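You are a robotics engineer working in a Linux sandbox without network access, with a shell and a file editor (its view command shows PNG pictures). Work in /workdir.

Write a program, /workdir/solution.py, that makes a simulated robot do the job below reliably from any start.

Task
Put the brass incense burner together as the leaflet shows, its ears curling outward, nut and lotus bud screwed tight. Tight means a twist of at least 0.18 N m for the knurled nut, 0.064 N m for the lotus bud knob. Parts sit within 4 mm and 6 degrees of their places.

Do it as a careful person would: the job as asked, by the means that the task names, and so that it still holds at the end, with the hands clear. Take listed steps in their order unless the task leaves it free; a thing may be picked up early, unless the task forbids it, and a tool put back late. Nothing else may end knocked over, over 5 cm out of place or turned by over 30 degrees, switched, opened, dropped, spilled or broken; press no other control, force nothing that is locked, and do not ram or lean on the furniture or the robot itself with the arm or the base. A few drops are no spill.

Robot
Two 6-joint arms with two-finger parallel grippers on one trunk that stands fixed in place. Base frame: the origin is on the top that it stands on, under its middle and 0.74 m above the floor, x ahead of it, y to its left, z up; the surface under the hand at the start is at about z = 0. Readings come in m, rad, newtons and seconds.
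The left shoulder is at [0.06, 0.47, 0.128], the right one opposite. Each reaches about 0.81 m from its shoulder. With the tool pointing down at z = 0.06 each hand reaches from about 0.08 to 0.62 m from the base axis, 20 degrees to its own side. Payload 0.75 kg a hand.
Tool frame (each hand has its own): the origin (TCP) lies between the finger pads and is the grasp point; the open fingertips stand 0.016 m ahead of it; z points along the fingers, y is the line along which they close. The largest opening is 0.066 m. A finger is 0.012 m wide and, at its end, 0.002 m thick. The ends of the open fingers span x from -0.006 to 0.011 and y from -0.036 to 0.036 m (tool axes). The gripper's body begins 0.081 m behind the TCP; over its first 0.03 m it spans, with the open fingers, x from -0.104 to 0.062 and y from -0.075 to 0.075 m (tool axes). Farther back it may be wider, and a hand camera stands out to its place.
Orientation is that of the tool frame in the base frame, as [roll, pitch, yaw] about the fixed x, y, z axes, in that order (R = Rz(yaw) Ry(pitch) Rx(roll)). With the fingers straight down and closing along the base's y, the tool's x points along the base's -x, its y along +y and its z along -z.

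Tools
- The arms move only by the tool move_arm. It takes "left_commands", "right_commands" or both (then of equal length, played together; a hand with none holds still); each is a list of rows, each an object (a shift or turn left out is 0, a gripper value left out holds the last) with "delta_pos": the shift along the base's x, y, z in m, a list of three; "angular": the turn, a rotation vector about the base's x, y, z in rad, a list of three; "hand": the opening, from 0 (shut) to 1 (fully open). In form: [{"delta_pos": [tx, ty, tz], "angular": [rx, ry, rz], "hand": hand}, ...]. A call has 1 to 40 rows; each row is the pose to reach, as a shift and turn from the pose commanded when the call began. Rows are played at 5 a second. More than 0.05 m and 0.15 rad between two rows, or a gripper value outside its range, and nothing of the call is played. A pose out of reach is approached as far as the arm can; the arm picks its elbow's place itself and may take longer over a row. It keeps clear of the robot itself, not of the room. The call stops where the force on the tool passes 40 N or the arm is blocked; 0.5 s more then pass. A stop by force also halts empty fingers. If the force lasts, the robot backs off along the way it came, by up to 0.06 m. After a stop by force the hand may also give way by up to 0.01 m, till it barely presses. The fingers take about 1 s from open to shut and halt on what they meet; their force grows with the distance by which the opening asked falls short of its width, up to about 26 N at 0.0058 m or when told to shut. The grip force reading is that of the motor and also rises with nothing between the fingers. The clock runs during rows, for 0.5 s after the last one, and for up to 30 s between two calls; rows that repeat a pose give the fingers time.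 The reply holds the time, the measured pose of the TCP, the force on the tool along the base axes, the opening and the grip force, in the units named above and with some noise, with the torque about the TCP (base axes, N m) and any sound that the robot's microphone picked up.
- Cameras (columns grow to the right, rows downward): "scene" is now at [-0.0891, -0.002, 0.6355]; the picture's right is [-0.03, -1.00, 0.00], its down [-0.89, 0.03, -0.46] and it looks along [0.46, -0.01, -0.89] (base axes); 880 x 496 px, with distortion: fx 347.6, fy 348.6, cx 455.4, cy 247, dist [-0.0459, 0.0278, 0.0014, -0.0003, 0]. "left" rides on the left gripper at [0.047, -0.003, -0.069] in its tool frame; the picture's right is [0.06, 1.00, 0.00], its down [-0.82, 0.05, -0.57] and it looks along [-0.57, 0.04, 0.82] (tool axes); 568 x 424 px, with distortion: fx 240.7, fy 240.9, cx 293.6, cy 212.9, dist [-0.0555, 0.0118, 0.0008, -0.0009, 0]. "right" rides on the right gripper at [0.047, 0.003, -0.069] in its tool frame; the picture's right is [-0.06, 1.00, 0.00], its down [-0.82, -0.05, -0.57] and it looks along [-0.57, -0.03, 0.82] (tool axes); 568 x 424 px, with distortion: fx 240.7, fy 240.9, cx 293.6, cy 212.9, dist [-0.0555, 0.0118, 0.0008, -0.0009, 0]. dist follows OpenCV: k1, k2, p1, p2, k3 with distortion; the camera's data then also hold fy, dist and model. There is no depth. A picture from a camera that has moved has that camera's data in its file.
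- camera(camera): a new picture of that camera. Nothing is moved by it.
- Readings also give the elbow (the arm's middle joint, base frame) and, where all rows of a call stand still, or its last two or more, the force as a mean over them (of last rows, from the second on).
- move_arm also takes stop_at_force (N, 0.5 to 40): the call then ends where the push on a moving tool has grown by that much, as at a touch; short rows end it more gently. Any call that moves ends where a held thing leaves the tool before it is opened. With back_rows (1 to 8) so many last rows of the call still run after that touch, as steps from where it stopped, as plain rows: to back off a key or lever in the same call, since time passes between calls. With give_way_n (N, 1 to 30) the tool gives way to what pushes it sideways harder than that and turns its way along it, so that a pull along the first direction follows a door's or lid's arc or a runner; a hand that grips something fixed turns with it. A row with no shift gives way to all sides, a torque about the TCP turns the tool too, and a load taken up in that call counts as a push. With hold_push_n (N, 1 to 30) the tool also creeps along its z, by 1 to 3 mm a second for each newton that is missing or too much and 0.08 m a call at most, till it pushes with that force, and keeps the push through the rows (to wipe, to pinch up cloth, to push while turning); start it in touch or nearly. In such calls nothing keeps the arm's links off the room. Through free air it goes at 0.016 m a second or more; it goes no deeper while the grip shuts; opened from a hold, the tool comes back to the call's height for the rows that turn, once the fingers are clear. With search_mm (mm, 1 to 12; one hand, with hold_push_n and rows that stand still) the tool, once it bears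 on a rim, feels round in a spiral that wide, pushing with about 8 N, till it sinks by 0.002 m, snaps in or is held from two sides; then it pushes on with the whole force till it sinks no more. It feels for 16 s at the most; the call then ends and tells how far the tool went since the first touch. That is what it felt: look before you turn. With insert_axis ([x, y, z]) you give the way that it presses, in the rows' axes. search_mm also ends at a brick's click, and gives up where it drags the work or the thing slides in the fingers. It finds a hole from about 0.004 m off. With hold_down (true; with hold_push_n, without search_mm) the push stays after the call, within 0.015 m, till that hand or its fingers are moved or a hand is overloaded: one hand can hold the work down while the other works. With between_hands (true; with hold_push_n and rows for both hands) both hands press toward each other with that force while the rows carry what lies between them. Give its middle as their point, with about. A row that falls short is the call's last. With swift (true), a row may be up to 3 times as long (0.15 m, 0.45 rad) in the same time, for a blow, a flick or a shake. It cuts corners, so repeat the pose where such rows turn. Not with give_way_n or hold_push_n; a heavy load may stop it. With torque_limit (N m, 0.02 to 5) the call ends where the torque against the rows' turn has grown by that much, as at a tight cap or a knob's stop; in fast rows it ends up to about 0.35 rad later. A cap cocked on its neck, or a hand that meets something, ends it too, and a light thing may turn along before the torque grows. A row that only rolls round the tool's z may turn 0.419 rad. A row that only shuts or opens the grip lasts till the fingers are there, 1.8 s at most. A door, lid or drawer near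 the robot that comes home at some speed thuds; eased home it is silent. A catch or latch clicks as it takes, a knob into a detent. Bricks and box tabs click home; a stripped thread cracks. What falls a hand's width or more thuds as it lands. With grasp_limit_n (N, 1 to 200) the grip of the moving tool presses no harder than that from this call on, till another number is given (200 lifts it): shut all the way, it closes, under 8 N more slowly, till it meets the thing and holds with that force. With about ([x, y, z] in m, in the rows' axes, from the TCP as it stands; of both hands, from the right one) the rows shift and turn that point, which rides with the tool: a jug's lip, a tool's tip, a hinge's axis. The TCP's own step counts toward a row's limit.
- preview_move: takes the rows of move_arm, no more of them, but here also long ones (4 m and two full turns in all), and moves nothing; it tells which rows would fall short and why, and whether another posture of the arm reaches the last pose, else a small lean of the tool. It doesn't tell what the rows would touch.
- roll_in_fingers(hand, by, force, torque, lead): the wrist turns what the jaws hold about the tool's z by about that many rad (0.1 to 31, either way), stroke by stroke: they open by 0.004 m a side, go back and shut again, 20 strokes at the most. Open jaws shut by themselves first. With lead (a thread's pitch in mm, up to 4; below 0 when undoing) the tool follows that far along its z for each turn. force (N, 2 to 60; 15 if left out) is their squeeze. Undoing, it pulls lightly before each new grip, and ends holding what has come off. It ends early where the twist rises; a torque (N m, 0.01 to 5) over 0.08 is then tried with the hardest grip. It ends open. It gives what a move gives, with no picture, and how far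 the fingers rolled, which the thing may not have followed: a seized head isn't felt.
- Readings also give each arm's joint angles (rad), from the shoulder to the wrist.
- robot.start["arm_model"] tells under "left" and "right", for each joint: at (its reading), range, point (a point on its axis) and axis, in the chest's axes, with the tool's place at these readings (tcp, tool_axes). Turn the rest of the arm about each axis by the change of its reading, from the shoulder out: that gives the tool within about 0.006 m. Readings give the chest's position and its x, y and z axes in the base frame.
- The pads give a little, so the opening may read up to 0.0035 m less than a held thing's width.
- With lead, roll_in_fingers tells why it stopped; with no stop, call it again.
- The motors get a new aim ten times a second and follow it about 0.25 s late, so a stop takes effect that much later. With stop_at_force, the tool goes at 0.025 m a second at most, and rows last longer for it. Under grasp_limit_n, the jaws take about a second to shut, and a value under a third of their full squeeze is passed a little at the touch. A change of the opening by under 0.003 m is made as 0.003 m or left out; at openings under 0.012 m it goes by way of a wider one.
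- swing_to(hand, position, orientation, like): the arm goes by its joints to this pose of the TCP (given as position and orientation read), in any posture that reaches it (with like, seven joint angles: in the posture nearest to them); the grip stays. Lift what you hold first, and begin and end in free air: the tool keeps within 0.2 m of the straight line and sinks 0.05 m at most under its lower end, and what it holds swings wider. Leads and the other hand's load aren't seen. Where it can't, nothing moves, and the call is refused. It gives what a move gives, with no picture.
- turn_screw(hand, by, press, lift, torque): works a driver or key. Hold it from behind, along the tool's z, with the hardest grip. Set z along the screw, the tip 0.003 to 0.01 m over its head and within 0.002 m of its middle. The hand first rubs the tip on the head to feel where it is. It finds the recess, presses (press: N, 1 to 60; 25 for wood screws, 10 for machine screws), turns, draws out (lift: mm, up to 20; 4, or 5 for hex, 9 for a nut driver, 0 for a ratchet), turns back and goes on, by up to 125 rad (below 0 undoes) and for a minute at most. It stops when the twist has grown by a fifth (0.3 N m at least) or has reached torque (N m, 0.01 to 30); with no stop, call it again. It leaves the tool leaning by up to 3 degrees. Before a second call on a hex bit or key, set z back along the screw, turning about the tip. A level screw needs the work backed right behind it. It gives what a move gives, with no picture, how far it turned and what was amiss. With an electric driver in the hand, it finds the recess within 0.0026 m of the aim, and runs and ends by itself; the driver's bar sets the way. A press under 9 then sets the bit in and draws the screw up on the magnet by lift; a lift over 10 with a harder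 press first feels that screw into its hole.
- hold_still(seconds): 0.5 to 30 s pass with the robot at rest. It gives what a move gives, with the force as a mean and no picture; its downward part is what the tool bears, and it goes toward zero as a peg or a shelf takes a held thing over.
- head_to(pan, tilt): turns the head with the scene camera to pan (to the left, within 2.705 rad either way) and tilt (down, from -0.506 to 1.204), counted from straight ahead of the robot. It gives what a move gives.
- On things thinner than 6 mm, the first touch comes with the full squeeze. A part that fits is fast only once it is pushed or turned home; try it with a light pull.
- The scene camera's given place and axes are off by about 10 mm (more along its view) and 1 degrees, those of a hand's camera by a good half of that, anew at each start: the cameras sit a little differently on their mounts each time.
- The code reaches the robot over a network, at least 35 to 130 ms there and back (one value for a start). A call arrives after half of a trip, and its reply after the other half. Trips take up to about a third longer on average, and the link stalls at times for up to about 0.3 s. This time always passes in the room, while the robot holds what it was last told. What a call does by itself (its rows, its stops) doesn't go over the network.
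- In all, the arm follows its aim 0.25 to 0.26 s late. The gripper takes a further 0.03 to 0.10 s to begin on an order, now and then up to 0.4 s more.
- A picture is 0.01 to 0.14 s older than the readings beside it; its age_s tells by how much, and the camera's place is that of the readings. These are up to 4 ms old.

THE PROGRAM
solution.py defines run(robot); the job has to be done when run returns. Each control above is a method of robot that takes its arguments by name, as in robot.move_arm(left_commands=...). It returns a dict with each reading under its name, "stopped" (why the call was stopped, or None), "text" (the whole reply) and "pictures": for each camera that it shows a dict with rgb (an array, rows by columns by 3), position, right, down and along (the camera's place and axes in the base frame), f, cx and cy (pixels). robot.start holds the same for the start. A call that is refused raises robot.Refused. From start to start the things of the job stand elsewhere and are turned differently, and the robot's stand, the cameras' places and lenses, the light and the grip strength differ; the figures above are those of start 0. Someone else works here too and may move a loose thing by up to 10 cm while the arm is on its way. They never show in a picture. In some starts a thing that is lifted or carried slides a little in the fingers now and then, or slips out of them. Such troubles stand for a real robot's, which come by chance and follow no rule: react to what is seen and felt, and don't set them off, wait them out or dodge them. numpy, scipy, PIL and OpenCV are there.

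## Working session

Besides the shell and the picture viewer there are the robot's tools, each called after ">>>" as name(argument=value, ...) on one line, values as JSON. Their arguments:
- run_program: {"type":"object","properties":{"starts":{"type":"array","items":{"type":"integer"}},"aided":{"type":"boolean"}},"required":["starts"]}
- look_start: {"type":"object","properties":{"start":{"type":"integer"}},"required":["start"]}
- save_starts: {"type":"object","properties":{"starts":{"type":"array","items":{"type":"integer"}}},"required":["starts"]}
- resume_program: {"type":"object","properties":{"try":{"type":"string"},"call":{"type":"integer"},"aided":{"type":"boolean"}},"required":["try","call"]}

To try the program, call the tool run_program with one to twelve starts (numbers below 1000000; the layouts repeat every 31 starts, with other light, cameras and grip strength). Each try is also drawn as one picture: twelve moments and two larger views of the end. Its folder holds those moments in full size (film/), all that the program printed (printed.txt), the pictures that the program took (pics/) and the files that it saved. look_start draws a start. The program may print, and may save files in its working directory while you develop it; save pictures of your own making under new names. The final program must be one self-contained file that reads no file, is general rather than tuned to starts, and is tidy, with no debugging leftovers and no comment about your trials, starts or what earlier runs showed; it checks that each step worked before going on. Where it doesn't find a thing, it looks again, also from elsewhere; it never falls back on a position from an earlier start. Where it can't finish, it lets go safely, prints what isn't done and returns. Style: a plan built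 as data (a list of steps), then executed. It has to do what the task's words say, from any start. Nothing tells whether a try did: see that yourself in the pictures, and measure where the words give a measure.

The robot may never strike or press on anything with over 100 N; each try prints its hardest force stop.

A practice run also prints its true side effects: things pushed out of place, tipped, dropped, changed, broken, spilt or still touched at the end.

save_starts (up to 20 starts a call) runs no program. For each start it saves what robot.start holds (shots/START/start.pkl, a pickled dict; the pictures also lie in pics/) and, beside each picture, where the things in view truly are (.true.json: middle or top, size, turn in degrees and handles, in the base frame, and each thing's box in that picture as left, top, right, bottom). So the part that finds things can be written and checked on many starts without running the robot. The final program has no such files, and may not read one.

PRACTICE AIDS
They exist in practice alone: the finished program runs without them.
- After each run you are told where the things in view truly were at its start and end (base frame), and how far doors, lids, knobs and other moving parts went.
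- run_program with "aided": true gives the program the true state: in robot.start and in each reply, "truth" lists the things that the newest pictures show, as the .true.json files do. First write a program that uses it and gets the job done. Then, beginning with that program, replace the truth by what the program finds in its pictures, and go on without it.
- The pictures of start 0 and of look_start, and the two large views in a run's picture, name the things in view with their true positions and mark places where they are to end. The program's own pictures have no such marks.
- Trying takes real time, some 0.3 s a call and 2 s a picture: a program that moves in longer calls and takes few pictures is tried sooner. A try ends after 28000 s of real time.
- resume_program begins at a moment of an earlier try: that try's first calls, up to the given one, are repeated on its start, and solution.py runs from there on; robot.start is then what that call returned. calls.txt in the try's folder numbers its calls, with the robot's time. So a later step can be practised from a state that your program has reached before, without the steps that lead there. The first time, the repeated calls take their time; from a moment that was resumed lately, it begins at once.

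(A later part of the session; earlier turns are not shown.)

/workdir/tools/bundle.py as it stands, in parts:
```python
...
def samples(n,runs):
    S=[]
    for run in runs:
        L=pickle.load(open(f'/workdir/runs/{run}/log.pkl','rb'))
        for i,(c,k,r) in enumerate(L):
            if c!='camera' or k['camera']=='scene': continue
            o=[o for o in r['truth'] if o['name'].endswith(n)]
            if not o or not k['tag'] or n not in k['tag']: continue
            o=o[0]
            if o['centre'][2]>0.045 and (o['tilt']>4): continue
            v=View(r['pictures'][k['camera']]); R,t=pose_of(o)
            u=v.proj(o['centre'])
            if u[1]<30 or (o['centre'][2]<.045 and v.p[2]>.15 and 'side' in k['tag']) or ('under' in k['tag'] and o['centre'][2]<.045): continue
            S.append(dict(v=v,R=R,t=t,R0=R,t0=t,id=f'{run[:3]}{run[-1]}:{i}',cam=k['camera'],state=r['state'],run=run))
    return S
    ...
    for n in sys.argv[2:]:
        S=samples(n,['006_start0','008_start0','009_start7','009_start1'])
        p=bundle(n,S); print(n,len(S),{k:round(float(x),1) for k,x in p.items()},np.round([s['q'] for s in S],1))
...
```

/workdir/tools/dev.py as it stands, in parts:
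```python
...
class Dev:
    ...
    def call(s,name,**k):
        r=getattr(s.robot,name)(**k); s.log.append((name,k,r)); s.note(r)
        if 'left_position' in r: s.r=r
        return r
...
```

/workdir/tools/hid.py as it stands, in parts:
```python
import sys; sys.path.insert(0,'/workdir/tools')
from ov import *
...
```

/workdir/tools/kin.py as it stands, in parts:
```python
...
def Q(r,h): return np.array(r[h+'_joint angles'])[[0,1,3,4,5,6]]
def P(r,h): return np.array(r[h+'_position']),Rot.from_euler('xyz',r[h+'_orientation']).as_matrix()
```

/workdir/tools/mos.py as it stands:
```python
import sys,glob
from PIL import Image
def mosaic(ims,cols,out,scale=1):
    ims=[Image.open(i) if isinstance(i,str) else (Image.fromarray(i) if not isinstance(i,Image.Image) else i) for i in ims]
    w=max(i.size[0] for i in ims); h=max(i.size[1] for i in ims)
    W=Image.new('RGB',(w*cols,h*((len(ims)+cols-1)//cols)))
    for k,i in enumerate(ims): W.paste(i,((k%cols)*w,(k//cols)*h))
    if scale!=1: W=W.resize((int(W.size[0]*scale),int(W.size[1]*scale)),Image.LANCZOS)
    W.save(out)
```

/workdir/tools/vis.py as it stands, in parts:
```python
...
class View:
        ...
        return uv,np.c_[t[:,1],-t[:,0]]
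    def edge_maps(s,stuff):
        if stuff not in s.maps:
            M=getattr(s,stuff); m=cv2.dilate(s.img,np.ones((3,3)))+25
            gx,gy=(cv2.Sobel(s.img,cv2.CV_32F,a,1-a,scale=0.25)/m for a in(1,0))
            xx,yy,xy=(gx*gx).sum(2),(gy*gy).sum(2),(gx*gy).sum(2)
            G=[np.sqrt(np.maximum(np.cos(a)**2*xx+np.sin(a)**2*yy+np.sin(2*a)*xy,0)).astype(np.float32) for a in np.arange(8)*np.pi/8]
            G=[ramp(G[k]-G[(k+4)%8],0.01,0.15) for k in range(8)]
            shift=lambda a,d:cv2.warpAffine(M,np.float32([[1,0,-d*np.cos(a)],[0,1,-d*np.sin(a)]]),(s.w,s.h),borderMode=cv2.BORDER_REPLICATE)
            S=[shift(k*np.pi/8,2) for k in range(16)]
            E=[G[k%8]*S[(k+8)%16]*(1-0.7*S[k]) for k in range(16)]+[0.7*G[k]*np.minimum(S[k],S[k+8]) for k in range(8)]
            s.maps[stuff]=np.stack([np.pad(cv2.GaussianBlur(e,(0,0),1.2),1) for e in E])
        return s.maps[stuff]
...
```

View /workdir/view/a.png

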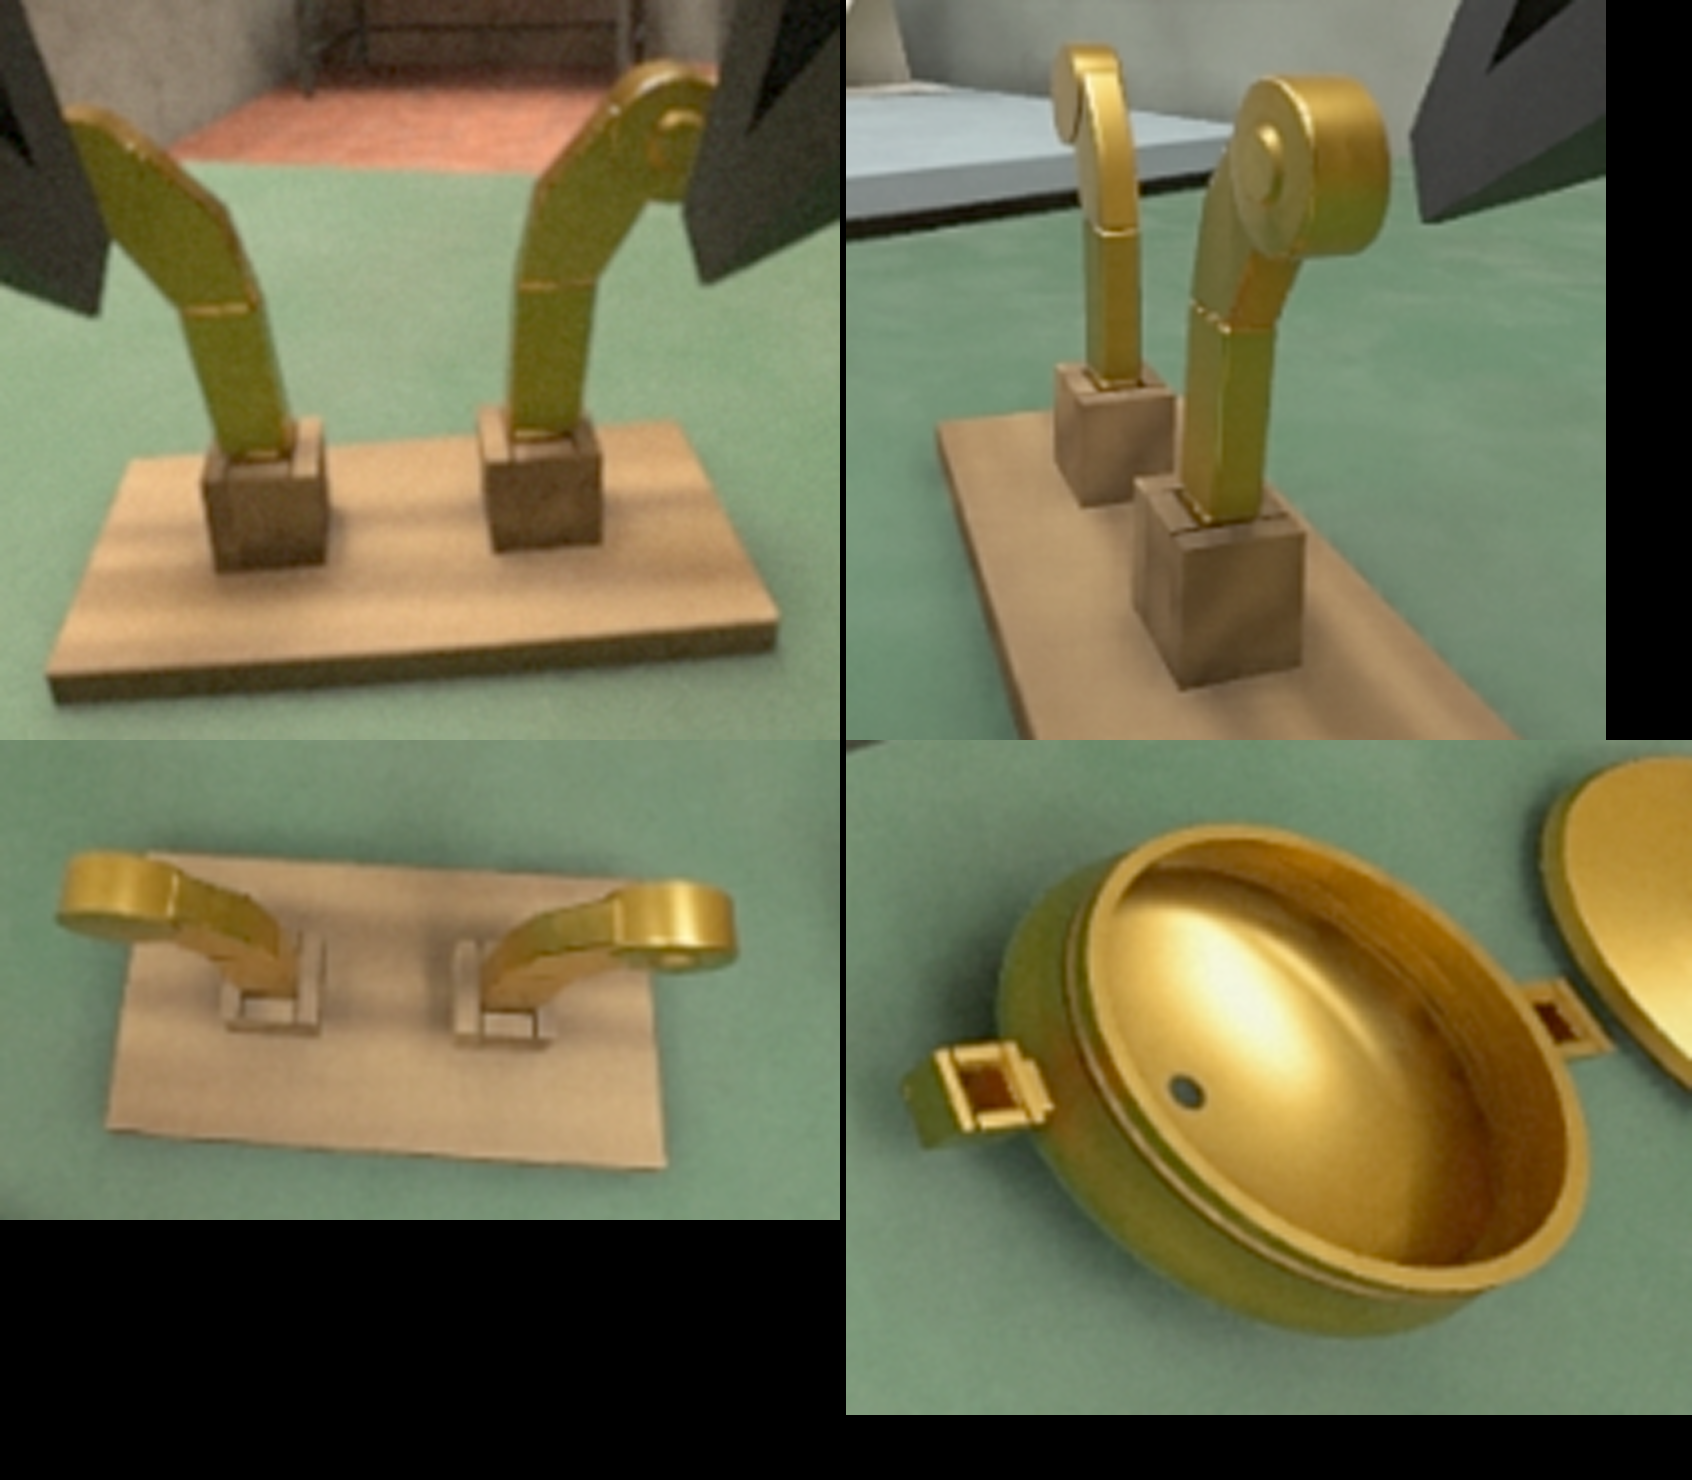

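View /workdir/view/b.png

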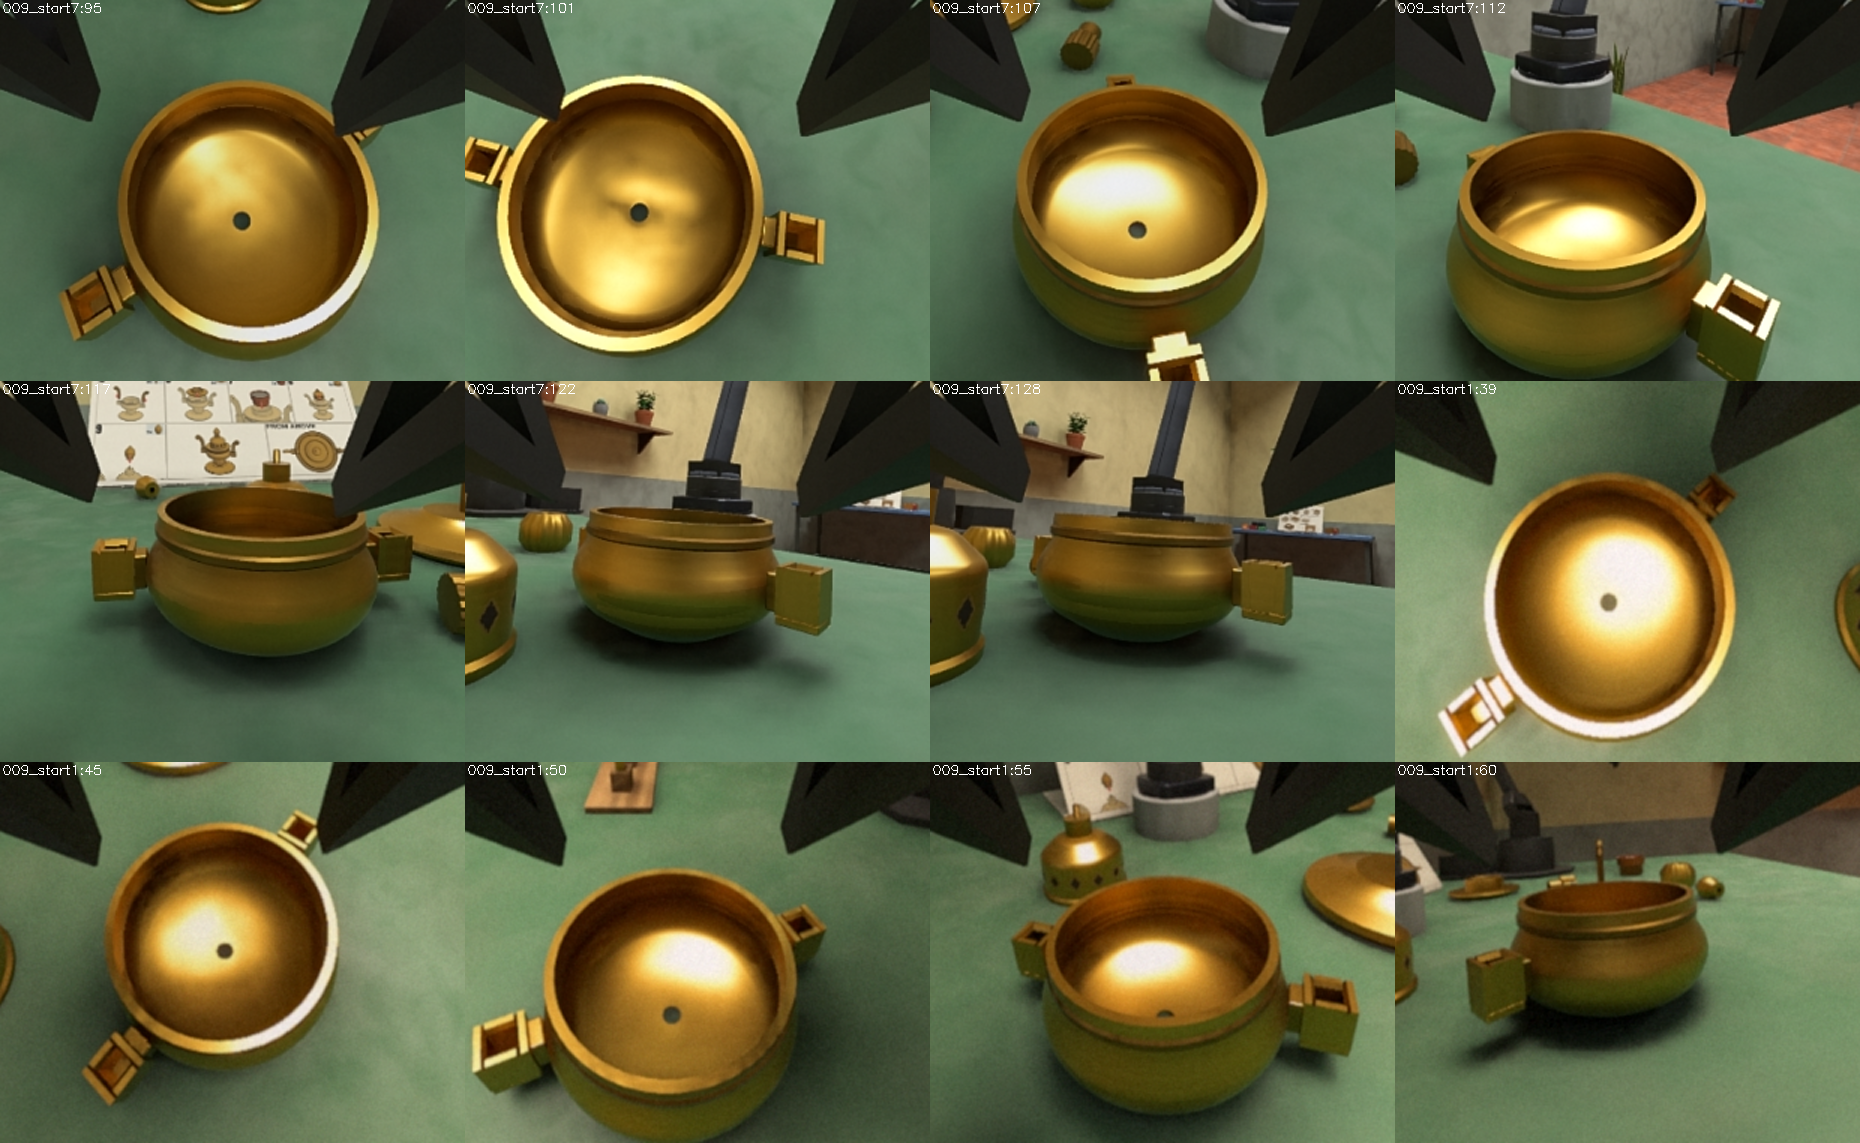

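```bash
mkdir -p /workdir/src; cd /workdir; cat > src/a_head.py <<'E'
"""Assembles the brass incense burner: finds the parts, fits them by sight and touch, screws them tight."""
from functools import cached_property

import cv2
import numpy as np
from scipy.spatial import ConvexHull

MM = 1e-3
UP = np.array([0.0, 0.0, 1.0])


class Trouble(Exception):
    """A step did not come out as it should."""


# ---------------------------------------------------------------- geometry

def unit(a):
    return a / (np.linalg.norm(a, axis=-1, keepdims=True) + 1e-12)


def ramp(x, low, high):
    return np.clip((x - low) / (high - low), 0, 1)


def wrap(angle):
    return (angle + np.pi) % (2 * np.pi) - np.pi


def turn(vector):
    return cv2.Rodrigues(np.asarray(vector, float))[0]


def turn_vector(rotation):
    return cv2.Rodrigues(np.ascontiguousarray(rotation))[0].ravel()


def about(axis, angle):
    """Rotation matrices about a coordinate axis (0, 1 or 2) for any array of angles."""
    angle = np.asarray(angle, float)
    i, j = (axis + 1) % 3, (axis + 2) % 3
    out = np.zeros(angle.shape + (3, 3))
    out[..., axis, axis] = 1
    out[..., i, i] = out[..., j, j] = np.cos(angle)
    out[..., j, i] = np.sin(angle)
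    out[..., i, j] = -np.sin(angle)
    return out


def pose(position=(0, 0, 0), rotation=np.eye(3)):
    position, rotation = np.asarray(position, float), np.asarray(rotation, float)
    out = np.zeros(np.broadcast_shapes(position.shape[:-1], rotation.shape[:-2]) + (4, 4))
    out[..., :3, :3], out[..., :3, 3], out[..., 3, 3] = rotation, position, 1
    return out


def inverse(frame):
    return np.linalg.inv(frame)


def place(frame, points):
    """Points given in a frame, expressed in that frame's parent."""
    points = np.asarray(points, float)
    if points.ndim == 1:
        return frame[..., :3, :3] @ points + frame[..., :3, 3]
    return points @ np.swapaxes(frame[..., :3, :3], -1, -2) + frame[..., None, :3, 3]


def shifted(frame, shift):
    return pose(frame[..., :3, 3] + shift, frame[..., :3, :3])


def turned(frame, vector, centre):
    rotation = turn(vector)
    return pose(centre - rotation @ centre, rotation) @ frame


def turn_between(a, b):
    """The shortest turn that takes direction a to direction b."""
    axis = np.cross(a, b)
    return unit(axis) * np.arctan2(np.linalg.norm(axis), a @ b)


def heading(frame):
    return np.arctan2(frame[..., 1, 0], frame[..., 0, 0])

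E
cat > src/b_shapes.py <<'E'

# ---------------------------------------------------------------- shapes

class Lathe:
    """A turned solid: a closed outline of (radius, height) in mm, and which of its corners show as creases."""

    def __init__(self, outline, creases=()):
        self.outline = np.array(outline, float) * MM
        self.creases = creases
        ring = about(2, np.arange(16) * np.pi / 8)[:, :, 0]
        self.corners = np.concatenate([ring * r + UP * z for r, z in self.outline])

    def edges(self, eye, step):
        """Points and tangents of the outlines and creases that face the eye."""
        start, run = self.outline[:-1], np.diff(self.outline, axis=0)
        length = np.linalg.norm(run, axis=1)
        normal = np.c_[run[:, 1], -run[:, 0]] / length[:, None]
        facing = normal[:, 0] * np.hypot(eye[0], eye[1])
        limit = normal[:, 0] * start[:, 0] + normal[:, 1] * (start[:, 1] - eye[2])
        rows = []
        for i, (r, z) in enumerate(start):
            if abs(limit[i]) < facing[i]:
                count = max(round(length[i] / step), 1)
                along = start[i] + (np.arange(count)[:, None] + 0.5) / count * run[i]
                for angle in np.arccos(limit[i] / facing[i]) * np.array([1, -1]):
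                    rows.append(np.c_[along, np.tile([angle, *run[i] / length[i], 0], (count, 1))])
            if r > 0.5 * MM:
                angle = np.linspace(0, 2 * np.pi, max(int(2 * np.pi * r / step), 16), endpoint=False)
                before, after = (facing[j] * np.cos(angle) > limit[j] for j in (i - 1, i))
                angle = angle[(before != after) | (before & (i in self.creases))]
                rows.append(np.outer(angle, [0, 0, 1, 0, 0, 0]) + [r, z, 0, 0, 0, 1])
        r, z, angle, out, up, around = np.concatenate(rows).T
        c, s = np.cos(angle + np.arctan2(eye[1], eye[0])), np.sin(angle + np.arctan2(eye[1], eye[0]))
        return np.c_[r * c, r * s, z], np.c_[out * c - around * s, out * s + around * c, up]

    def last_hit(self, points, rays):
        """How far along each ray the solid is last met; minus infinity for a miss."""
        start, run = self.outline[:-1], np.diff(self.outline, axis=0)
        rise = np.where(abs(run[:, 1]) < 1e-6, 1e-6, run[:, 1])
        height = points[:, 2:] - start[:, 1]
        radius, growth = start[:, 0] + run[:, 0] / rise * height, run[:, 0] / rise * rays[:, 2:]
        a = (rays[:, :2] ** 2).sum(1)[:, None] - growth ** 2 + 1e-12
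        b = (points[:, :2] * rays[:, :2]).sum(1)[:, None] - radius * growth
        gap = b * b - a * ((points[:, :2] ** 2).sum(1)[:, None] - radius ** 2)
        far = (np.multiply.outer([1, -1], np.sqrt(np.maximum(gap, 0))) - b) / a
        share = (height + far * rays[:, 2:]) / rise
        return np.where((gap > 0) & (share >= 0) & (share <= 1), far, -np.inf).max((0, 2))


class Block:
    """A convex solid, given by its corners in mm."""

    def __init__(self, corners):
        self.corners = np.array(corners, float) * MM
        hull = ConvexHull(self.corners)
        self.planes = hull.equations
        self.sides = [(*np.delete(hull.simplices[f], k), f, g) for f in range(len(hull.simplices))
                      for k, g in enumerate(hull.neighbors[f])
                      if f < g and self.planes[f, :3] @ self.planes[g, :3] < 0.9999]

    def edges(self, eye, step):
        facing = self.planes @ np.r_[eye, 1] > 0
        points, tangents = [], []
        for a, b, f, g in self.sides:
            if facing[f] != facing[g] or facing[f] and self.planes[f, :3] @ self.planes[g, :3] < 0.5:
                run = self.corners[b] - self.corners[a]
                count = max(round(np.linalg.norm(run) / step), 1)
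                points.append(self.corners[a] + (np.arange(count)[:, None] + 0.5) / count * run)
                tangents.append(np.tile(unit(run), (count, 1)))
        return np.concatenate(points), np.concatenate(tangents)

    def last_hit(self, points, rays):
        slope = rays @ self.planes[:, :3].T + 1e-12
        far = -(points @ self.planes[:, :3].T + self.planes[:, 3]) / slope
        enter, leave = np.where(slope < 0, far, -np.inf).max(1), np.where(slope > 0, far, np.inf).min(1)
        return np.where(enter < leave, leave, -np.inf)


def slab(outline, thickness, y=0):
    """A convex outline in x and z, drawn out along y."""
    return Block([(x, y + side * thickness / 2, z) for x, z in outline for side in (-1, 1)])


def box(x0, x1, width, z0, z1, y=0):
    return slab([(x0, z0), (x1, z0), (x1, z1), (x0, z1)], width, y)


class Shape:
    """Solids that move together, each with its pose in the shape's frame."""

    def __init__(self, *solids):
        self.solids = [s if isinstance(s, tuple) else (s, np.eye(4)) for s in solids]

    def __add__(self, other):
        return Shape(*self.solids, *other.solids)

    def at(self, frame):
        return Shape(*[(solid, frame @ own) for solid, own in self.solids])

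    @cached_property
    def corners(self):
        return np.concatenate([place(own, solid.corners) for solid, own in self.solids])

    @cached_property
    def middle(self):
        return (self.corners.min(0) + self.corners.max(0)) / 2

    def last_hit(self, points, rays):
        far = np.full(len(points), -np.inf)
        for solid, own in self.solids:
            far = np.maximum(far, solid.last_hit((points - own[:3, 3]) @ own[:3, :3], rays @ own[:3, :3]))
        return far

    def edges(self, eye, step, others=None):
        """The edges seen from the eye: points, tangents, and whether only the room lies beyond each."""
        points, tangents = [], []
        for solid, own in self.solids:
            p, t = solid.edges(place(inverse(own), eye), step)
            points.append(place(own, p))
            tangents.append(t @ own[:3, :3].T)
        points, tangents = np.concatenate(points), np.concatenate(tangents)
        everything = self + others if others else self
        seen = everything.last_hit(points, unit(eye - points)) < 1.5 * MM
        points, tangents = points[seen], tangents[seen]
        rays = unit(eye - points)
        aside = unit(np.cross(rays, tangents)) * 1.2 * MM
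        left, right = (np.isfinite(everything.last_hit(points + side * aside, rays)) for side in (1, -1))
        return points, np.where((left & ~right)[:, None], -tangents, tangents), left != right

E
cat > /tmp/a.py <<'E'
import json,numpy as np
for s in range(31):
    T=json.load(open(f'/workdir/shots/{s}/pics/000_scene.true.json'))['things']
    D={}
    for o in T: D.setdefault(o['name'].split()[-1],o)
    def d(n): 
        if n not in D: return '   -    '
        c=D[n]['centre']; return '%3d/%3d '%(100*np.hypot(c[0]-.06,c[1]-.47),100*np.hypot(c[0]-.06,c[1]+.47))
    P=[(o['centre'][:2],max(o['size'][:2])/2,o['name'].split()[-1]) for o in T if not o['name'].endswith(('ear','leaflet'))]
    g=sorted((np.hypot(*np.subtract(a[0],b[0]))-a[1]-b[1],a[2],b[2]) for i,a in enumerate(P) for b in P[:i])
    print('%2d'%s,''.join(n[:2]+d(n) for n in('foot','stand','stem','bowl','nut','neck','cup','lid','knob')),'%.3f %s %s'%g[0])
E
python /tmp/a.py
```

```text
 0 fo 53/ 43 st 18/ 82 st 95/ 34 bo 34/ 62 nu 71/ 23 ne 74/ 36 cu 86/ 24 li 45/ 82 kn 49/ 70  0.046 bowl foot
 1 fo 45/ 54 st 87/ 32 st 41/ 69 bo 64/ 36 nu 31/ 65 ne 25/ 68 cu 25/ 84 li 60/ 33 kn 48/ 62  0.042 lid bowl
 2 fo 39/ 59 st 78/ 29 st 30/ 81 bo 58/ 36 nu 13/ 81 ne 32/ 61 cu 16/ 83 li 73/ 20 kn 56/ 48  0.058 lid bowl
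 3 fo 56/ 48 st 36/ 71 st 57/ 38 bo 34/ 60 nu 46/ 50 ne 85/ 30 cu 79/ 17 li 45/ 76 kn 59/ 34  0.019 stand lid
 4 fo 52/ 43 st 17/ 83 st 78/ 15 bo 29/ 67 nu 52/ 55 ne 72/ 38 cu 69/ 29 li 38/ 75 kn 80/ 29  0.028 stand bowl
 5 fo 55/ 47 st 20/ 73 st 46/ 48 bo 40/ 65 nu 57/ 36 ne 80/ 26 cu 97/ 22 li 46/ 77 kn 63/ 59  0.042 lid bowl
 6 fo 57/ 39 st 28/ 88 st 53/ 53 bo 30/ 66 nu 85/ 25 ne 87/ 42 cu 74/ 29 li 41/ 67 kn 70/ 52  0.060 lid bowl
 7 fo 58/ 44 st 22/ 83 st 57/ 38 bo 31/ 63 nu 47/ 48 ne 77/ 39 cu 92/ 36 li 46/ 59 kn 48/ 76  0.033 stem foot
 8 fo 70/ 48 st 30/ 71 st 87/ 25 bo 42/ 53 nu 77/ 17 ne 66/ 31 cu 78/ 21 li 47/ 82 kn 55/ 42  0.036 knob bowl
 9 fo 46/ 54 st 81/ 16 st 38/ 69 bo 63/ 34 nu 44/ 70 ne 21/ 73 cu 36/ 85 li 68/ 27 kn 33/ 60  0.034 nut stem
10 fo 54/ 45 st 19/ 92 st 77/ 17 bo 27/ 69 nu 53/ 40 ne 79/ 37 cu 87/ 25 li 36/ 74 kn 74/ 23  0.046 lid bowl
11 fo 61/ 52 st 28/ 67 st 72/ 34 bo 42/ 84 nu 71/ 27 ne 87/ 33 cu 49/ 48 li 46/ 63 kn 80/ 20  0.055 lid foot
12 fo 43/ 54 st 84/ 18 st 29/ 89 bo 64/ 32 nu 20/ 84 ne 20/ 74 cu 18/ 79 li 61/ 34 kn 29/ 68  0.041 nut cup
13 fo 55/ 48 st 30/ 73 st 68/ 31 bo 29/ 64 nu 70/ 36 ne 84/ 25 cu 50/ 44 li 42/ 75 kn 40/ 63  0.038 nut stem
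14 fo 42/ 52 st 91/ 23 st 38/ 63 bo 63/ 37 nu 13/ 80 ne 24/ 69 cu 16/ 88 li 70/ 27 kn 46/ 55  0.042 knob foot
15 fo 38/ 60 st 26/ 91 st 71/ 23 bo 42/ 96 nu 43/ 50 ne 67/ 38 cu 78/ 23 li 44/ 74 kn 61/ 60  0.018 stand bowl
16 fo 44/ 58 st 83/ 24 st 33/ 72 bo 66/ 41 nu 19/ 78 ne 21/ 72 cu 14/ 90 li 58/ 35 kn 31/ 67  0.043 knob stem
17 fo 48/ 59 st 27/ 93 st 54/ 39 bo 21/ 74 nu 88/ 24 ne 68/ 45 cu 67/ 31 li 40/ 77 kn 40/ 53  0.083 lid foot
18 fo 40/ 60 st 23/ 97 st 55/ 42 bo 28/ 66 nu 49/ 45 ne 74/ 39 cu 76/ 22 li 40/ 80 kn 31/ 77  0.059 knob lid
19 fo 47/ 55 st 15/ 84 st 38/ 56 bo 43/ 77 nu 57/ 43 ne 75/ 46 cu 73/ 21 li 29/ 92 kn 34/ 63  0.039 nut foot
20 fo 46/ 48 st 27/ 86 st 57/ 47 bo 26/ 68 nu 69/ 40 ne 68/ 30 cu 89/ 31 li 43/ 64 kn 51/ 56  0.044 knob lid
21 fo 37/ 58 st 85/ 22 st 61/ 34 bo 60/ 47 nu 42/ 79 ne 16/ 77 cu 17/ 89 li 66/ 28 kn 48/ 58  0.038 knob bowl
22 fo 61/ 41 st 21/ 81 st 59/ 36 bo 43/ 67 nu 76/ 30 ne 91/ 21 cu 75/ 18 li 81/ 44 kn 34/ 63  0.029 stem foot
23 fo 40/ 63 st 83/ 20 st 23/ 71 bo 74/ 20 nu 27/ 77 ne 22/ 72 cu 22/ 93 li 59/ 37 kn 56/ 44  0.044 neck stem
24 fo 47/ 51 st 15/ 94 st 68/ 46 bo 36/ 90 nu 35/ 65 ne 77/ 17 cu 77/ 29 li 26/ 77 kn 46/ 63  0.066 lid bowl
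25 fo 49/ 46 st 17/ 84 st 75/ 21 bo 34/ 67 nu 65/ 32 ne 72/ 41 cu 91/ 37 li 46/ 72 kn 80/ 30  0.046 lid bowl
26 fo 45/ 55 st 78/ 24 st 27/ 69 bo 62/ 31 nu 24/ 77 ne 30/ 63 cu 17/ 90 li 64/ 42 kn 55/ 42  0.054 nut stem
27 fo 55/ 42 st 22/ 82 st 68/ 29 bo 32/ 62 nu 84/ 24 ne 76/ 44 cu 74/ 30 li 44/ 68 kn 86/ 33  0.044 cup stem
28 fo 59/ 46 st 21/ 87 st 91/ 21 bo 40/ 58 nu 57/ 37 ne 78/ 34 cu 76/ 17 li 58/ 66 kn 42/ 70  0.044 bowl foot
29 fo 53/ 42 st 16/ 92 st 35/ 61 bo 25/ 77 nu 67/ 27 ne 73/ 44 cu 74/ 22 li 41/ 82 kn 42/ 68  0.021 stand bowl
30 fo 70/ 25 st 78/ 37 st 13/ 90 bo 54/ 61 nu 31/ 74 ne 23/ 70 cu 22/ 74 li 43/ 51 kn 36/ 65  0.050 cup neck
```

```bash
cd /workdir; cat > src/d_vision.py <<'E'

# ---------------------------------------------------------------- pictures

CLOTH = np.array([90, 115, 82], np.float32)


def camera_pose(picture):
    u, _, v = np.linalg.svd(np.array([picture["right"], picture["down"], picture["along"]]).T)
    return pose(picture["position"], u @ v)


class View:
    """A picture, the place it was taken from, and the maps that fitting needs."""

    def __init__(self, picture, frame=None):
        self.rgb = picture["rgb"]
        self.image = cv2.GaussianBlur(self.rgb.astype(np.float32), (0, 0), 0.6)
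        self.size = np.array(self.rgb.shape[1::-1])
        self.focal = np.array([picture["f"], picture["fy"]])
        self.centre = np.array([picture["cx"], picture["cy"]])
        self.distortion = np.array(picture["dist"])
        self.frame = camera_pose(picture) if frame is None else frame
        self.open = np.pad(np.ones(self.size[::-1] - 6, np.float32), 3)
        self.stuff = "brass"

    @property
    def eye(self):
        return self.frame[:3, 3]

    @cached_property
    def green(self):
        r, g, b = self.image.transpose(2, 0, 1)
        return (g > 1.1 * r) & (g > 1.1 * b) & (g > 25)

    @cached_property
    def cloth(self):
        return np.median(self.image[self.green], 0) if self.green.sum() > 500 else CLOTH

    @cached_property
    def warmth(self):
        r, g, b = (self.image * (CLOTH / CLOTH[1] * self.cloth[1] / self.cloth)).transpose(2, 0, 1)
        return (r - b) / (r + g + b + 30)

    @cached_property
    def material(self):
        """How much each pixel looks like what is sought: brass and wood, or the dark fingers."""
        r, g, _ = self.image.transpose(2, 0, 1)
        if self.stuff == "dark":
            return ramp(g / self.cloth[1], 0.8, 0.55) * ramp(self.warmth, 0.25, 0.15)
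        return np.maximum(ramp(self.warmth, 0.12, 0.3), ramp(r, 170, 210) * ramp(r - g, -15, -3))

    @cached_property
    def edge_maps(self):
        """Evidence for an outline facing each of 16 ways, then for an inner edge lying each of 8 ways."""
        level = cv2.dilate(self.image, np.ones((3, 3))) + 25
        gx, gy = (cv2.Sobel(self.image, cv2.CV_32F, a, 1 - a, scale=0.25) / level for a in (1, 0))
        xx, yy, xy = (gx * gx).sum(2), (gy * gy).sum(2), (gx * gy).sum(2)
        ways = np.c_[np.cos(np.arange(16) * np.pi / 8), np.sin(np.arange(16) * np.pi / 8)].astype(np.float32)
        steep = [np.sqrt(np.maximum(c * c * xx + s * s * yy + 2 * c * s * xy, 0)) for c, s in ways[:8]]
        steep = [ramp(steep[k] - steep[k - 4], 0.01, 0.15) for k in range(8)]
        ahead = [cv2.warpAffine(self.material, np.float32([[1, 0, -2 * c], [0, 1, -2 * s]]), tuple(self.size),
                                borderMode=cv2.BORDER_REPLICATE) for c, s in ways]
        maps = [steep[k % 8] * ahead[k - 8] * (1 - 0.7 * ahead[k]) for k in range(16)]
        maps += [0.7 * steep[k] * np.minimum(ahead[k], ahead[k + 8]) for k in range(8)]
        return np.stack([cv2.GaussianBlur(m, (0, 0), 1.2) * self.open for m in maps])

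    def pixels(self, points):
        local = (np.asarray(points) - self.eye) @ self.frame[:3, :3]
        x, y = np.moveaxis(local[..., :2] / np.maximum(local[..., 2:], MM), -1, 0)
        rr = np.minimum(x * x + y * y, 3.0)
        k1, k2, p1, p2, _ = self.distortion
        gain = 1 + rr * (k1 + k2 * rr)
        bent = [x * gain + 2 * p1 * x * y + p2 * (rr + 2 * x * x), y * gain + p1 * (rr + 2 * y * y) + 2 * p2 * x * y]
        return np.stack(bent, -1) * self.focal + self.centre

    def rays(self, pixels):
        lens = np.array([[self.focal[0], 0, self.centre[0]], [0, self.focal[1], self.centre[1]], [0, 0, 1]])
        flat = cv2.undistortPoints(np.array(pixels, float).reshape(-1, 1, 2), lens, self.distortion)[:, 0]
        return np.c_[flat, np.ones(len(flat))] @ self.frame[:3, :3].T

    def on_level(self, pixels, height):
        rays = self.rays(pixels)
        return self.eye + rays * (height - self.eye[2]) / np.minimum(rays[:, 2:], -1e-3)

    def sample(self, image, pixels):
        pixels = pixels.astype(np.float32)
        return cv2.remap(image, pixels[..., 0], pixels[..., 1], cv2.INTER_LINEAR, borderMode=cv2.BORDER_REPLICATE)

    def is_open(self, pixels):
        x, y = np.moveaxis(np.clip(np.round(pixels), 0, self.size - 1).astype(int), -1, 0)
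        return self.open[y, x]

    def hide(self, points, margin=3):
        """Leaves out of all fits what lies behind the convex hull of these points."""
        hull = cv2.convexHull(np.round(self.pixels(points)).astype(np.int32))
        cv2.fillConvexPoly(self.open, hull, 0)
        cv2.polylines(self.open, [hull], True, 0, 2 * margin)

    def normals(self, points, tangents):
        pixels = self.pixels(points)
        along = unit(self.pixels(points + 0.1 * MM * tangents) - pixels)
        return pixels, np.c_[along[:, 1], -along[:, 0]]

    def nearest_edges(self, pixels, normals, outer, reach):
        """For each expected edge point: how far along its normal the edge is found, and how surely."""
        steps = np.arange(-reach - 2.5, reach + 2.51, 0.5)
        lines = pixels[:, None] + steps[:, None] * normals[:, None]
        aside = np.c_[-normals[:, 1], normals[:, 0]][:, None]
        colour = sum(self.sample(self.image, lines + k * aside) for k in (-1, 0, 1)) / 3
        material = self.sample(self.material, lines)
        inner, beyond = material[:, 1:-9], material[:, 9:-1]
        level = np.maximum(colour[:, 5:-3], colour[:, 3:-5]).mean(1, keepdims=True) + 25
        steep = np.linalg.norm((colour[:, 5:-3] - colour[:, 3:-5]) / level, axis=2)
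        before, here, after, steps = steep[:, :-2], steep[:, 1:-1], steep[:, 2:], steps[5:-5]
        sure = np.where(outer[:, None], inner * (1 - 0.7 * beyond), np.minimum(inner, beyond))
        sure = sure * (here >= after) * (here > before) * ramp(here, 0.015, 0.09)
        merit = sure * (1 + np.minimum(here, 0.3)) * np.exp(-0.5 * (steps / (0.6 * reach)) ** 2)
        best = np.arange(len(pixels)), merit.argmax(1)
        fraction = (before[best] - after[best]) / np.minimum(before[best] - 2 * here[best] + after[best], -1e-9)
        return steps[best[1]] + 0.25 * np.clip(fraction, -1, 1), sure[best]


# ---------------------------------------------------------------- fitting shapes to edges

def spread(shift, rotation):
    """A covariance from standard deviations: shift in mm, rotation in degrees, one or three of each."""
    return np.diag(np.r_[np.broadcast_to(shift, 3) * MM, np.radians(np.broadcast_to(rotation, 3))] ** 2)


class Fit:
    """Finds the pose of a shape in a view, near an expected pose with a covariance about the shape's middle."""

    def __init__(self, view, shape, expected, covariance, others=None):
        self.view, self.shape, self.expected, self.others = view, shape, expected, others
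        self.belief = np.linalg.inv(covariance)
        self.spread = np.linalg.cholesky(covariance)
        self.frame, self.covariance, self.quality, self.merit, self.count = expected, covariance, 0.0, -np.inf, 0

    def edges(self, frame):
        back = inverse(frame)
        eye = place(back, self.view.eye)
        step = max(np.linalg.norm(eye - self.shape.middle) * 3.5 / self.view.focal[0], MM)
        return self.shape.edges(eye, step, self.others and self.others.at(back))

    def departure(self, frame):
        middle = self.shape.middle
        return np.r_[place(frame, middle) - place(self.expected, middle),
                     turn_vector(frame[:3, :3] @ self.expected[:3, :3].T)]

    def moved(self, frame, change):
        return shifted(turned(frame, change[3:], place(frame, self.shape.middle)), change[:3])

    def measure(self, frame, edges, reach):
        """The edge offsets in pixels, their weights, and how they change with the pose."""
        points, tangents = place(frame, edges[0]), edges[1] @ frame[:3, :3].T
        pixels, normals = self.view.normals(points, tangents)
        offset, weight = self.view.nearest_edges(pixels, normals, edges[2], reach)
        shown = self.view.is_open(pixels)
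        weight = weight * shown / (1 + (offset / max(0.3 * reach, 0.5)) ** 2)
        slope = ((self.view.pixels(points + 1e-5 * np.eye(3)[:, None]) - pixels) * normals).sum(2).T / 1e-5
        return offset, weight, np.c_[slope, np.cross(points - place(frame, self.shape.middle), slope)], shown.sum()

    def settle(self, frame, edges, reaches):
        """Slides the shape onto the nearest edges, and keeps the outcome if it is the best so far."""
        if len(edges[0]) < 8:
            return
        for reach in reaches:
            offset, weight, slope, count = self.measure(frame, edges, reach)
            trust = weight * min(1, 60 / max(count, 1)) * (4 / reach) ** 2
            normal = slope.T @ (slope * trust[:, None]) + self.belief
            pull = slope.T @ (trust * offset) - self.belief @ self.departure(frame)
            frame = self.moved(frame, np.linalg.solve(normal, pull))
        away = self.departure(frame)
        quality = weight.sum() / (count + 10)
        merit = quality - 0.004 * away @ self.belief @ away
        if merit > self.merit:
            self.frame, self.quality, self.merit, self.count = frame, quality, merit, count
            self.covariance = np.linalg.inv(normal)

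    def scan(self, frame, pixels):
        """Scores shifts of the outline over the picture and returns the best as (score, pose)."""
        points, tangents, outer = self.edges(frame)
        if len(points) < 8:
            return []
        some = np.linspace(0, len(points) - 1, min(len(points), 160)).astype(int)
        at, normals = self.view.normals(place(frame, points[some]), tangents[some] @ frame[:3, :3].T)
        way = np.round(np.arctan2(normals[:, 1], normals[:, 0]) / (np.pi / 8)).astype(int)
        way = np.where(outer[some], way % 16, 16 + way % 8)[:, None, None]
        grid = np.arange(-pixels, pixels + 1, 2)
        x, y = (np.clip(np.round(at[:, k:k + 1]).astype(int) + grid, 0, self.view.size[k] - 1) for k in (0, 1))
        x, y = x[:, None, :], y[:, :, None]
        score = self.view.edge_maps[way, y, x].sum(0) / (0.7 * self.view.open[y, x].sum(0) + 0.3 * len(some))
        peaks = np.argwhere(score >= cv2.dilate(score, np.ones((5, 5))))
        peaks = peaks[np.argsort(-score[tuple(peaks.T)])[:3]]
        middle = place(frame, self.shape.middle)
        depth = (middle - self.view.eye) @ self.view.frame[:3, 2]
        targets = self.view.eye + depth * self.view.rays(self.view.pixels(middle) + grid[peaks[:, ::-1]])
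        return [(score[j, i], shifted(frame, target - middle)) for (j, i), target in zip(peaks, targets)]

    def run(self, shakes=12, turns=(0,)):
        """Searches as widely as the covariance asks, also from these extra turns about the upright."""
        middle = place(self.expected, self.shape.middle)
        sight = middle - self.view.eye
        distance = np.linalg.norm(sight)
        width = 2.5 * np.linalg.norm(self.spread[:3], 2) / distance
        depth = min(1.5 * np.linalg.norm(unit(sight) @ self.spread[:3]) / distance, 0.2)
        pixels = int(min(width * self.view.focal[0], 80))
        starts = [(0, self.expected)]
        if pixels > 6:
            starts += sorted((found for angle in turns for scale in np.arange(-int(depth / 0.05), int(depth / 0.05) + 1)
                              for found in self.scan(self.moved(self.expected, np.r_[sight * 0.05 * scale, angle * UP]),
                                                     pixels)), key=lambda found: -found[0])[:5]
        for _, frame in starts:
            self.settle(frame, self.edges(frame), (6, 4, 3, 2, 2))
        dice = np.random.default_rng(0)
        for k in range(shakes):
            if k % 4 == 0:
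                edges = self.edges(self.frame)
            change = self.spread @ dice.normal(size=6)
            change[:3] *= min(1, 0.02 / width)
            change[:3] += sight * dice.normal() * min(depth / 2, 0.02)
            change[3:] = np.clip(change[3:], -0.06, 0.06)
            self.settle(self.moved(self.frame, change), edges, (4, 3, 2, 2))
        self.merit = -np.inf
        self.settle(self.frame, self.edges(self.frame), (2, 2, 2))
        return self

E
cat > tools/lib.py <<'E'
import glob,pickle,sys,json,time
sys.path.insert(0,'/workdir/tools')
for f in sorted(glob.glob('/workdir/src/[a-y]_*.py')): exec(compile(open(f).read(),f,'exec'))
from mos import mosaic
from scipy.spatial.transform import Rotation as Rot
np.set_printoptions(precision=2,suppress=True,linewidth=200)
def tcp_of(r,h): return pose(r[h+'_position'],Rot.from_euler('xyz',r[h+'_orientation']).as_matrix())
def true_pose(o):
    n=o['name'].split()[-1]; c=np.array(o['centre']); H=o['size'][2]; R=about(2,np.radians(o['yaw']))
    if o['tilt']>80 and n in('nut','knob'): R=R@about(1,-np.pi/2)
    return pose(c-R[:,2]*H/2,R)
def draw(v,uvs,zoom=3,pad=14,box=None,text=None,flip=True,gamma=.8):
    A=np.concatenate(uvs)
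    x0,y0=np.clip(A.min(0)-pad,0,v.size-20).astype(int); x1,y1=np.clip(A.max(0)+pad,[x0+20,y0+20],v.size).astype(int)
    if box: x0,y0,x1,y1=box
    if zoom>20: zoom=zoom/max(x1-x0,y1-y0)
    im=cv2.resize((255*(v.rgb[y0:y1,x0:x1]/255.)**gamma).astype(np.uint8),None,fx=zoom,fy=zoom,interpolation=cv2.INTER_CUBIC)
    for uv,col in zip(uvs,[(0,255,255),(255,0,255),(255,255,255),(255,0,0),(0,0,255)]*9):
        for u in uv:
            if abs(u).max()<3000: cv2.circle(im,tuple((((u-[x0,y0]+.5)*zoom-.5)*16).round().astype(int).tolist()),16,col,-1,cv2.LINE_AA,4)
    if flip: im=im[::-1,::-1].copy()
    if text: cv2.putText(im,text,(2,12),0,.42,(255,255,255))
    return im
def dots(f):
    X,T,o=f.edges(f.frame); uv=f.view.pixels(place(f.frame,X)); k=f.view.is_open(uv)>0
    return [uv[o&k],uv[~o&k]] if k.any() else [uv]
def finger_hulls(w):
    P=np.array([(8.7,-.3,16.5),(-.8,-.85,15.2),(-17,3.55,-30),(17,18,-25),(22,28,-50),(-25,6,-55),(-25,30,-55)])*MM+[0,w/2,0]
    return [P*[1,s,1] for s in(1,-1)]
E
cat > /tmp/bun.py <<'E'
exec(open('/workdir/tools/lib.py').read())
half=pose(rotation=about(2,np.pi))
def ear(p):
    a=np.arange(20)*np.pi/10
    return Shape(box(-5,5,7,0,p['z0']),box(-p['w'],p['w'],p['t'],p['z0'],p['z1']),
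      slab([(-p['w'],p['z1']),(p['w'],p['z1']),(p['xa'],p['za']),(p['xb'],p['zb']),(p['xc'],p['zc'])],p['t']),
      slab(np.c_[p['dx']+p['dr']*np.cos(a),p['dz']+p['dr']*np.sin(a)],p['dt']))
def stand(p):
    one=ear(p).at(pose([p['s']*MM,0,8*MM]))+Shape(box(p['s']-p['bx'],p['s']+p['bx'],p['by'],8,p['bz']))
    return Shape(box(-60,60,60,0,8))+one+one.at(half)
def bowl(p):
    L=Lathe([(p['rh'],0),(20,0),(p['r0'],4),(p['r1'],12),(p['r2'],20),(56,p['z2']),(p['r3'],37),(p['r4'],44),(p['r5'],48),(p['r6'],49),(p['r6'],56),(p['ri'],56),(p['ri'],30),(40,16),(24,p['zf']),(p['rh'],p['zf']),(p['rh'],0)],(9,10,11,15))
    c,a,b,w,z0,z1=p['c'],p['a'],p['b'],p['wall'],p['z0'],p['z1']
    S=Shape(box(c-a-w,c-a,2*(b+w),z0,z1),box(c+a,c+a+w,2*(b+w),z0,z1),box(c-a-w,c+a+w,w,z0,z1,b+w/2),box(c-a-w,c+a+w,w,z0,z1,-b-w/2),box(50,c-a-w,p['bw'],p['b0'],p['b1']))
    return Shape(L)+S+S.at(half)
SPEC={'stand':(stand,dict(z0=20,z1=44,w=6,t=8,xa=20,za=66,xb=13,zb=80,xc=-3,zc=60,dx=22,dz=75,dr=10,dt=10,s=25,bx=10,by=17,bz=28)),
'bowl':(bowl,dict(rh=4.5,r0=33.6,r1=48.8,r2=53,z2=26,r3=53.7,r4=49,r5=48,r6=50.1,ri=46.3,zf=3,c=69,a=6,b=4.5,wall=3,z0=18,z1=40,bw=10,b0=25,b1=36))}
def samples(n):
    S=[]
    for run in ['006_start0','008_start0','009_start7','009_start1']:
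        L=pickle.load(open(f'/workdir/runs/{run}/log.pkl','rb'))
        for i,(c,k,r) in enumerate(L):
            if c!='camera' or k['camera']=='scene' or not k['tag'] or not k['tag'].endswith(n): continue
            o=[o for o in r['truth'] if o['name'].endswith(n)][0]; v=View(r['pictures'][k['camera']]); h=k['camera']
            for P in finger_hulls(.066): v.hide(place(tcp_of(r['state'],h),P),8)
            S.append(dict(v=v,F=true_pose(o),id=f'{run[:3]}{run[-1]}:{i}'))
    return S
n=sys.argv[1]; mk,p=SPEC[n]; names=list(p); p0=np.array([p[k] for k in names],float); S=samples(n)
def match(X,T,sh,eye,step):
    from scipy.spatial import cKDTree
    X2,T2,_=sh.edges(eye,step); d,j=cKDTree(np.c_[X2,0.004*abs(T2)]).query(np.c_[X,0.004*abs(T)]); D=X2[j]-X; D-=T2[j]*(D*T2[j]).sum(1)[:,None]
    return D*(np.linalg.norm(D,axis=1)<0.00015)[:,None]
for it in range(14):
    sh=mk(p); var=[mk(dict(p,**{k:p[k]+.03})) for k in names]; m=len(names); H=np.zeros((m+6*len(S),)*2); b=np.zeros(len(H))
    if it in(0,7):
        t0=time.time()
        for s in S: s['f']=Fit(s['v'],sh,s['F'],spread(12,3)).run(); s['v'].__dict__.pop('edge_maps',0)
        print((time.time()-t0)/len(S),np.array([s['f'].quality for s in S]))
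    reach=[5,4,4,3,3,3,3,3,3,3][it] if it<10 else 2
    for j,s in enumerate(S):
        f=s['f']; f.shape=sh; eye=place(inverse(f.frame),f.view.eye); E=sh.edges(eye,.002); off,w,J,cnt=f.measure(f.frame,E,reach); f.quality=w.sum()/cnt; w=w*f.quality**2*3
        Jp=np.stack([((match(E[0],E[1],q,eye,.002)@f.frame[:3,:3].T)*J[:,:3]).sum(1)/.03 for q in var],1)
        A=np.c_[Jp,J]; ix=np.r_[:m,m+6*j:m+6*j+6]; H[np.ix_(ix,ix)]+=A.T@(A*w[:,None]); b[ix]+=A.T@(w*off)
        ix=ix[m:]; H[np.ix_(ix,ix)]+=f.belief; b[ix]-=f.belief@f.departure(f.frame)
    H[range(m),range(m)]+=.3; b[:m]-=.3*(np.array([p[k] for k in names])-p0)
    x=np.linalg.solve(H,b)
    for k,dx in zip(names,x): p[k]+=dx
    for j,s in enumerate(S): s['f'].frame=s['f'].moved(s['f'].frame,x[m+6*j:m+6*j+6])
print({k:round(float(x),1) for k,x in p.items()},np.array([s['f'].quality for s in S]))
mosaic([draw(s['v'],dots(s['f']),430,8,text=s['id']) for s in S[-12:]],4,f'/workdir/view/{n}.png')
E
export OMP_NUM_THREADS=1; (time python /tmp/bun.py stand) > /tmp/o1 2>&1 & python /tmp/bun.py bowl; wait; cat /tmp/o1
```

```text
0.3238324059380425 [0.56 0.61 0.68 0.86 0.62 0.56 0.64 0.43 0.36 0.44 0.43 0.52 0.52 0.53 0.28 0.39 0.24 0.45]
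0.31406117810143364 [0.59 0.59 0.68 0.86 0.65 0.6  0.65 0.51 0.44 0.47 0.43 0.57 0.3  0.56 0.48 0.4  0.21 0.47]
{'rh': 4.5, 'r0': 34.7, 'r1': 49.3, 'r2': 54.1, 'z2': 26.7, 'r3': 53.0, 'r4': 48.8, 'r5': 48.4, 'r6': 50.0, 'ri': 46.2, 'zf': 3.0, 'c': 70.3, 'a': 6.8, 'b': 5.6, 'wall': 2.7, 'z0': 15.7, 'z1': 39.7, 'bw': 10.8, 'b0': 25.1, 'b1': 34.5} [0.61 0.69 0.72 0.97 0.68 0.64 0.69 0.54 0.49 0.48 0.49 0.62 0.29 0.61 0.54 0.43 0.2  0.49]
0.3243381610283485 [0.34 0.35 0.35 0.35 0.38 0.3  0.3  0.3  0.31 0.32 0.32 0.34 0.28]
0.3172307014465332 [0.39 0.35 0.45 0.34 0.41 0.35 0.39 0.43 0.31 0.39 0.34 0.41 0.36]
{'z0': 22.0, 'z1': 41.9, 'w': 5.3, 't': 7.6, 'xa': 18.6, 'za': 66.1, 'xb': 12.8, 'zb': 80.0, 'xc': -0.0, 'zc': 65.2, 'dx': 22.6, 'dz': 74.4, 'dr': 10.8, 'dt': 9.8, 's': 25.8, 'bx': 9.8, 'by': 18.3, 'bz': 28.2} [0.41 0.37 0.5  0.37 0.44 0.34 0.39 0.44 0.33 0.42 0.34 0.42 0.38]

real	0m40.342s
user	0m38.961s
sys	0m0.799s
```

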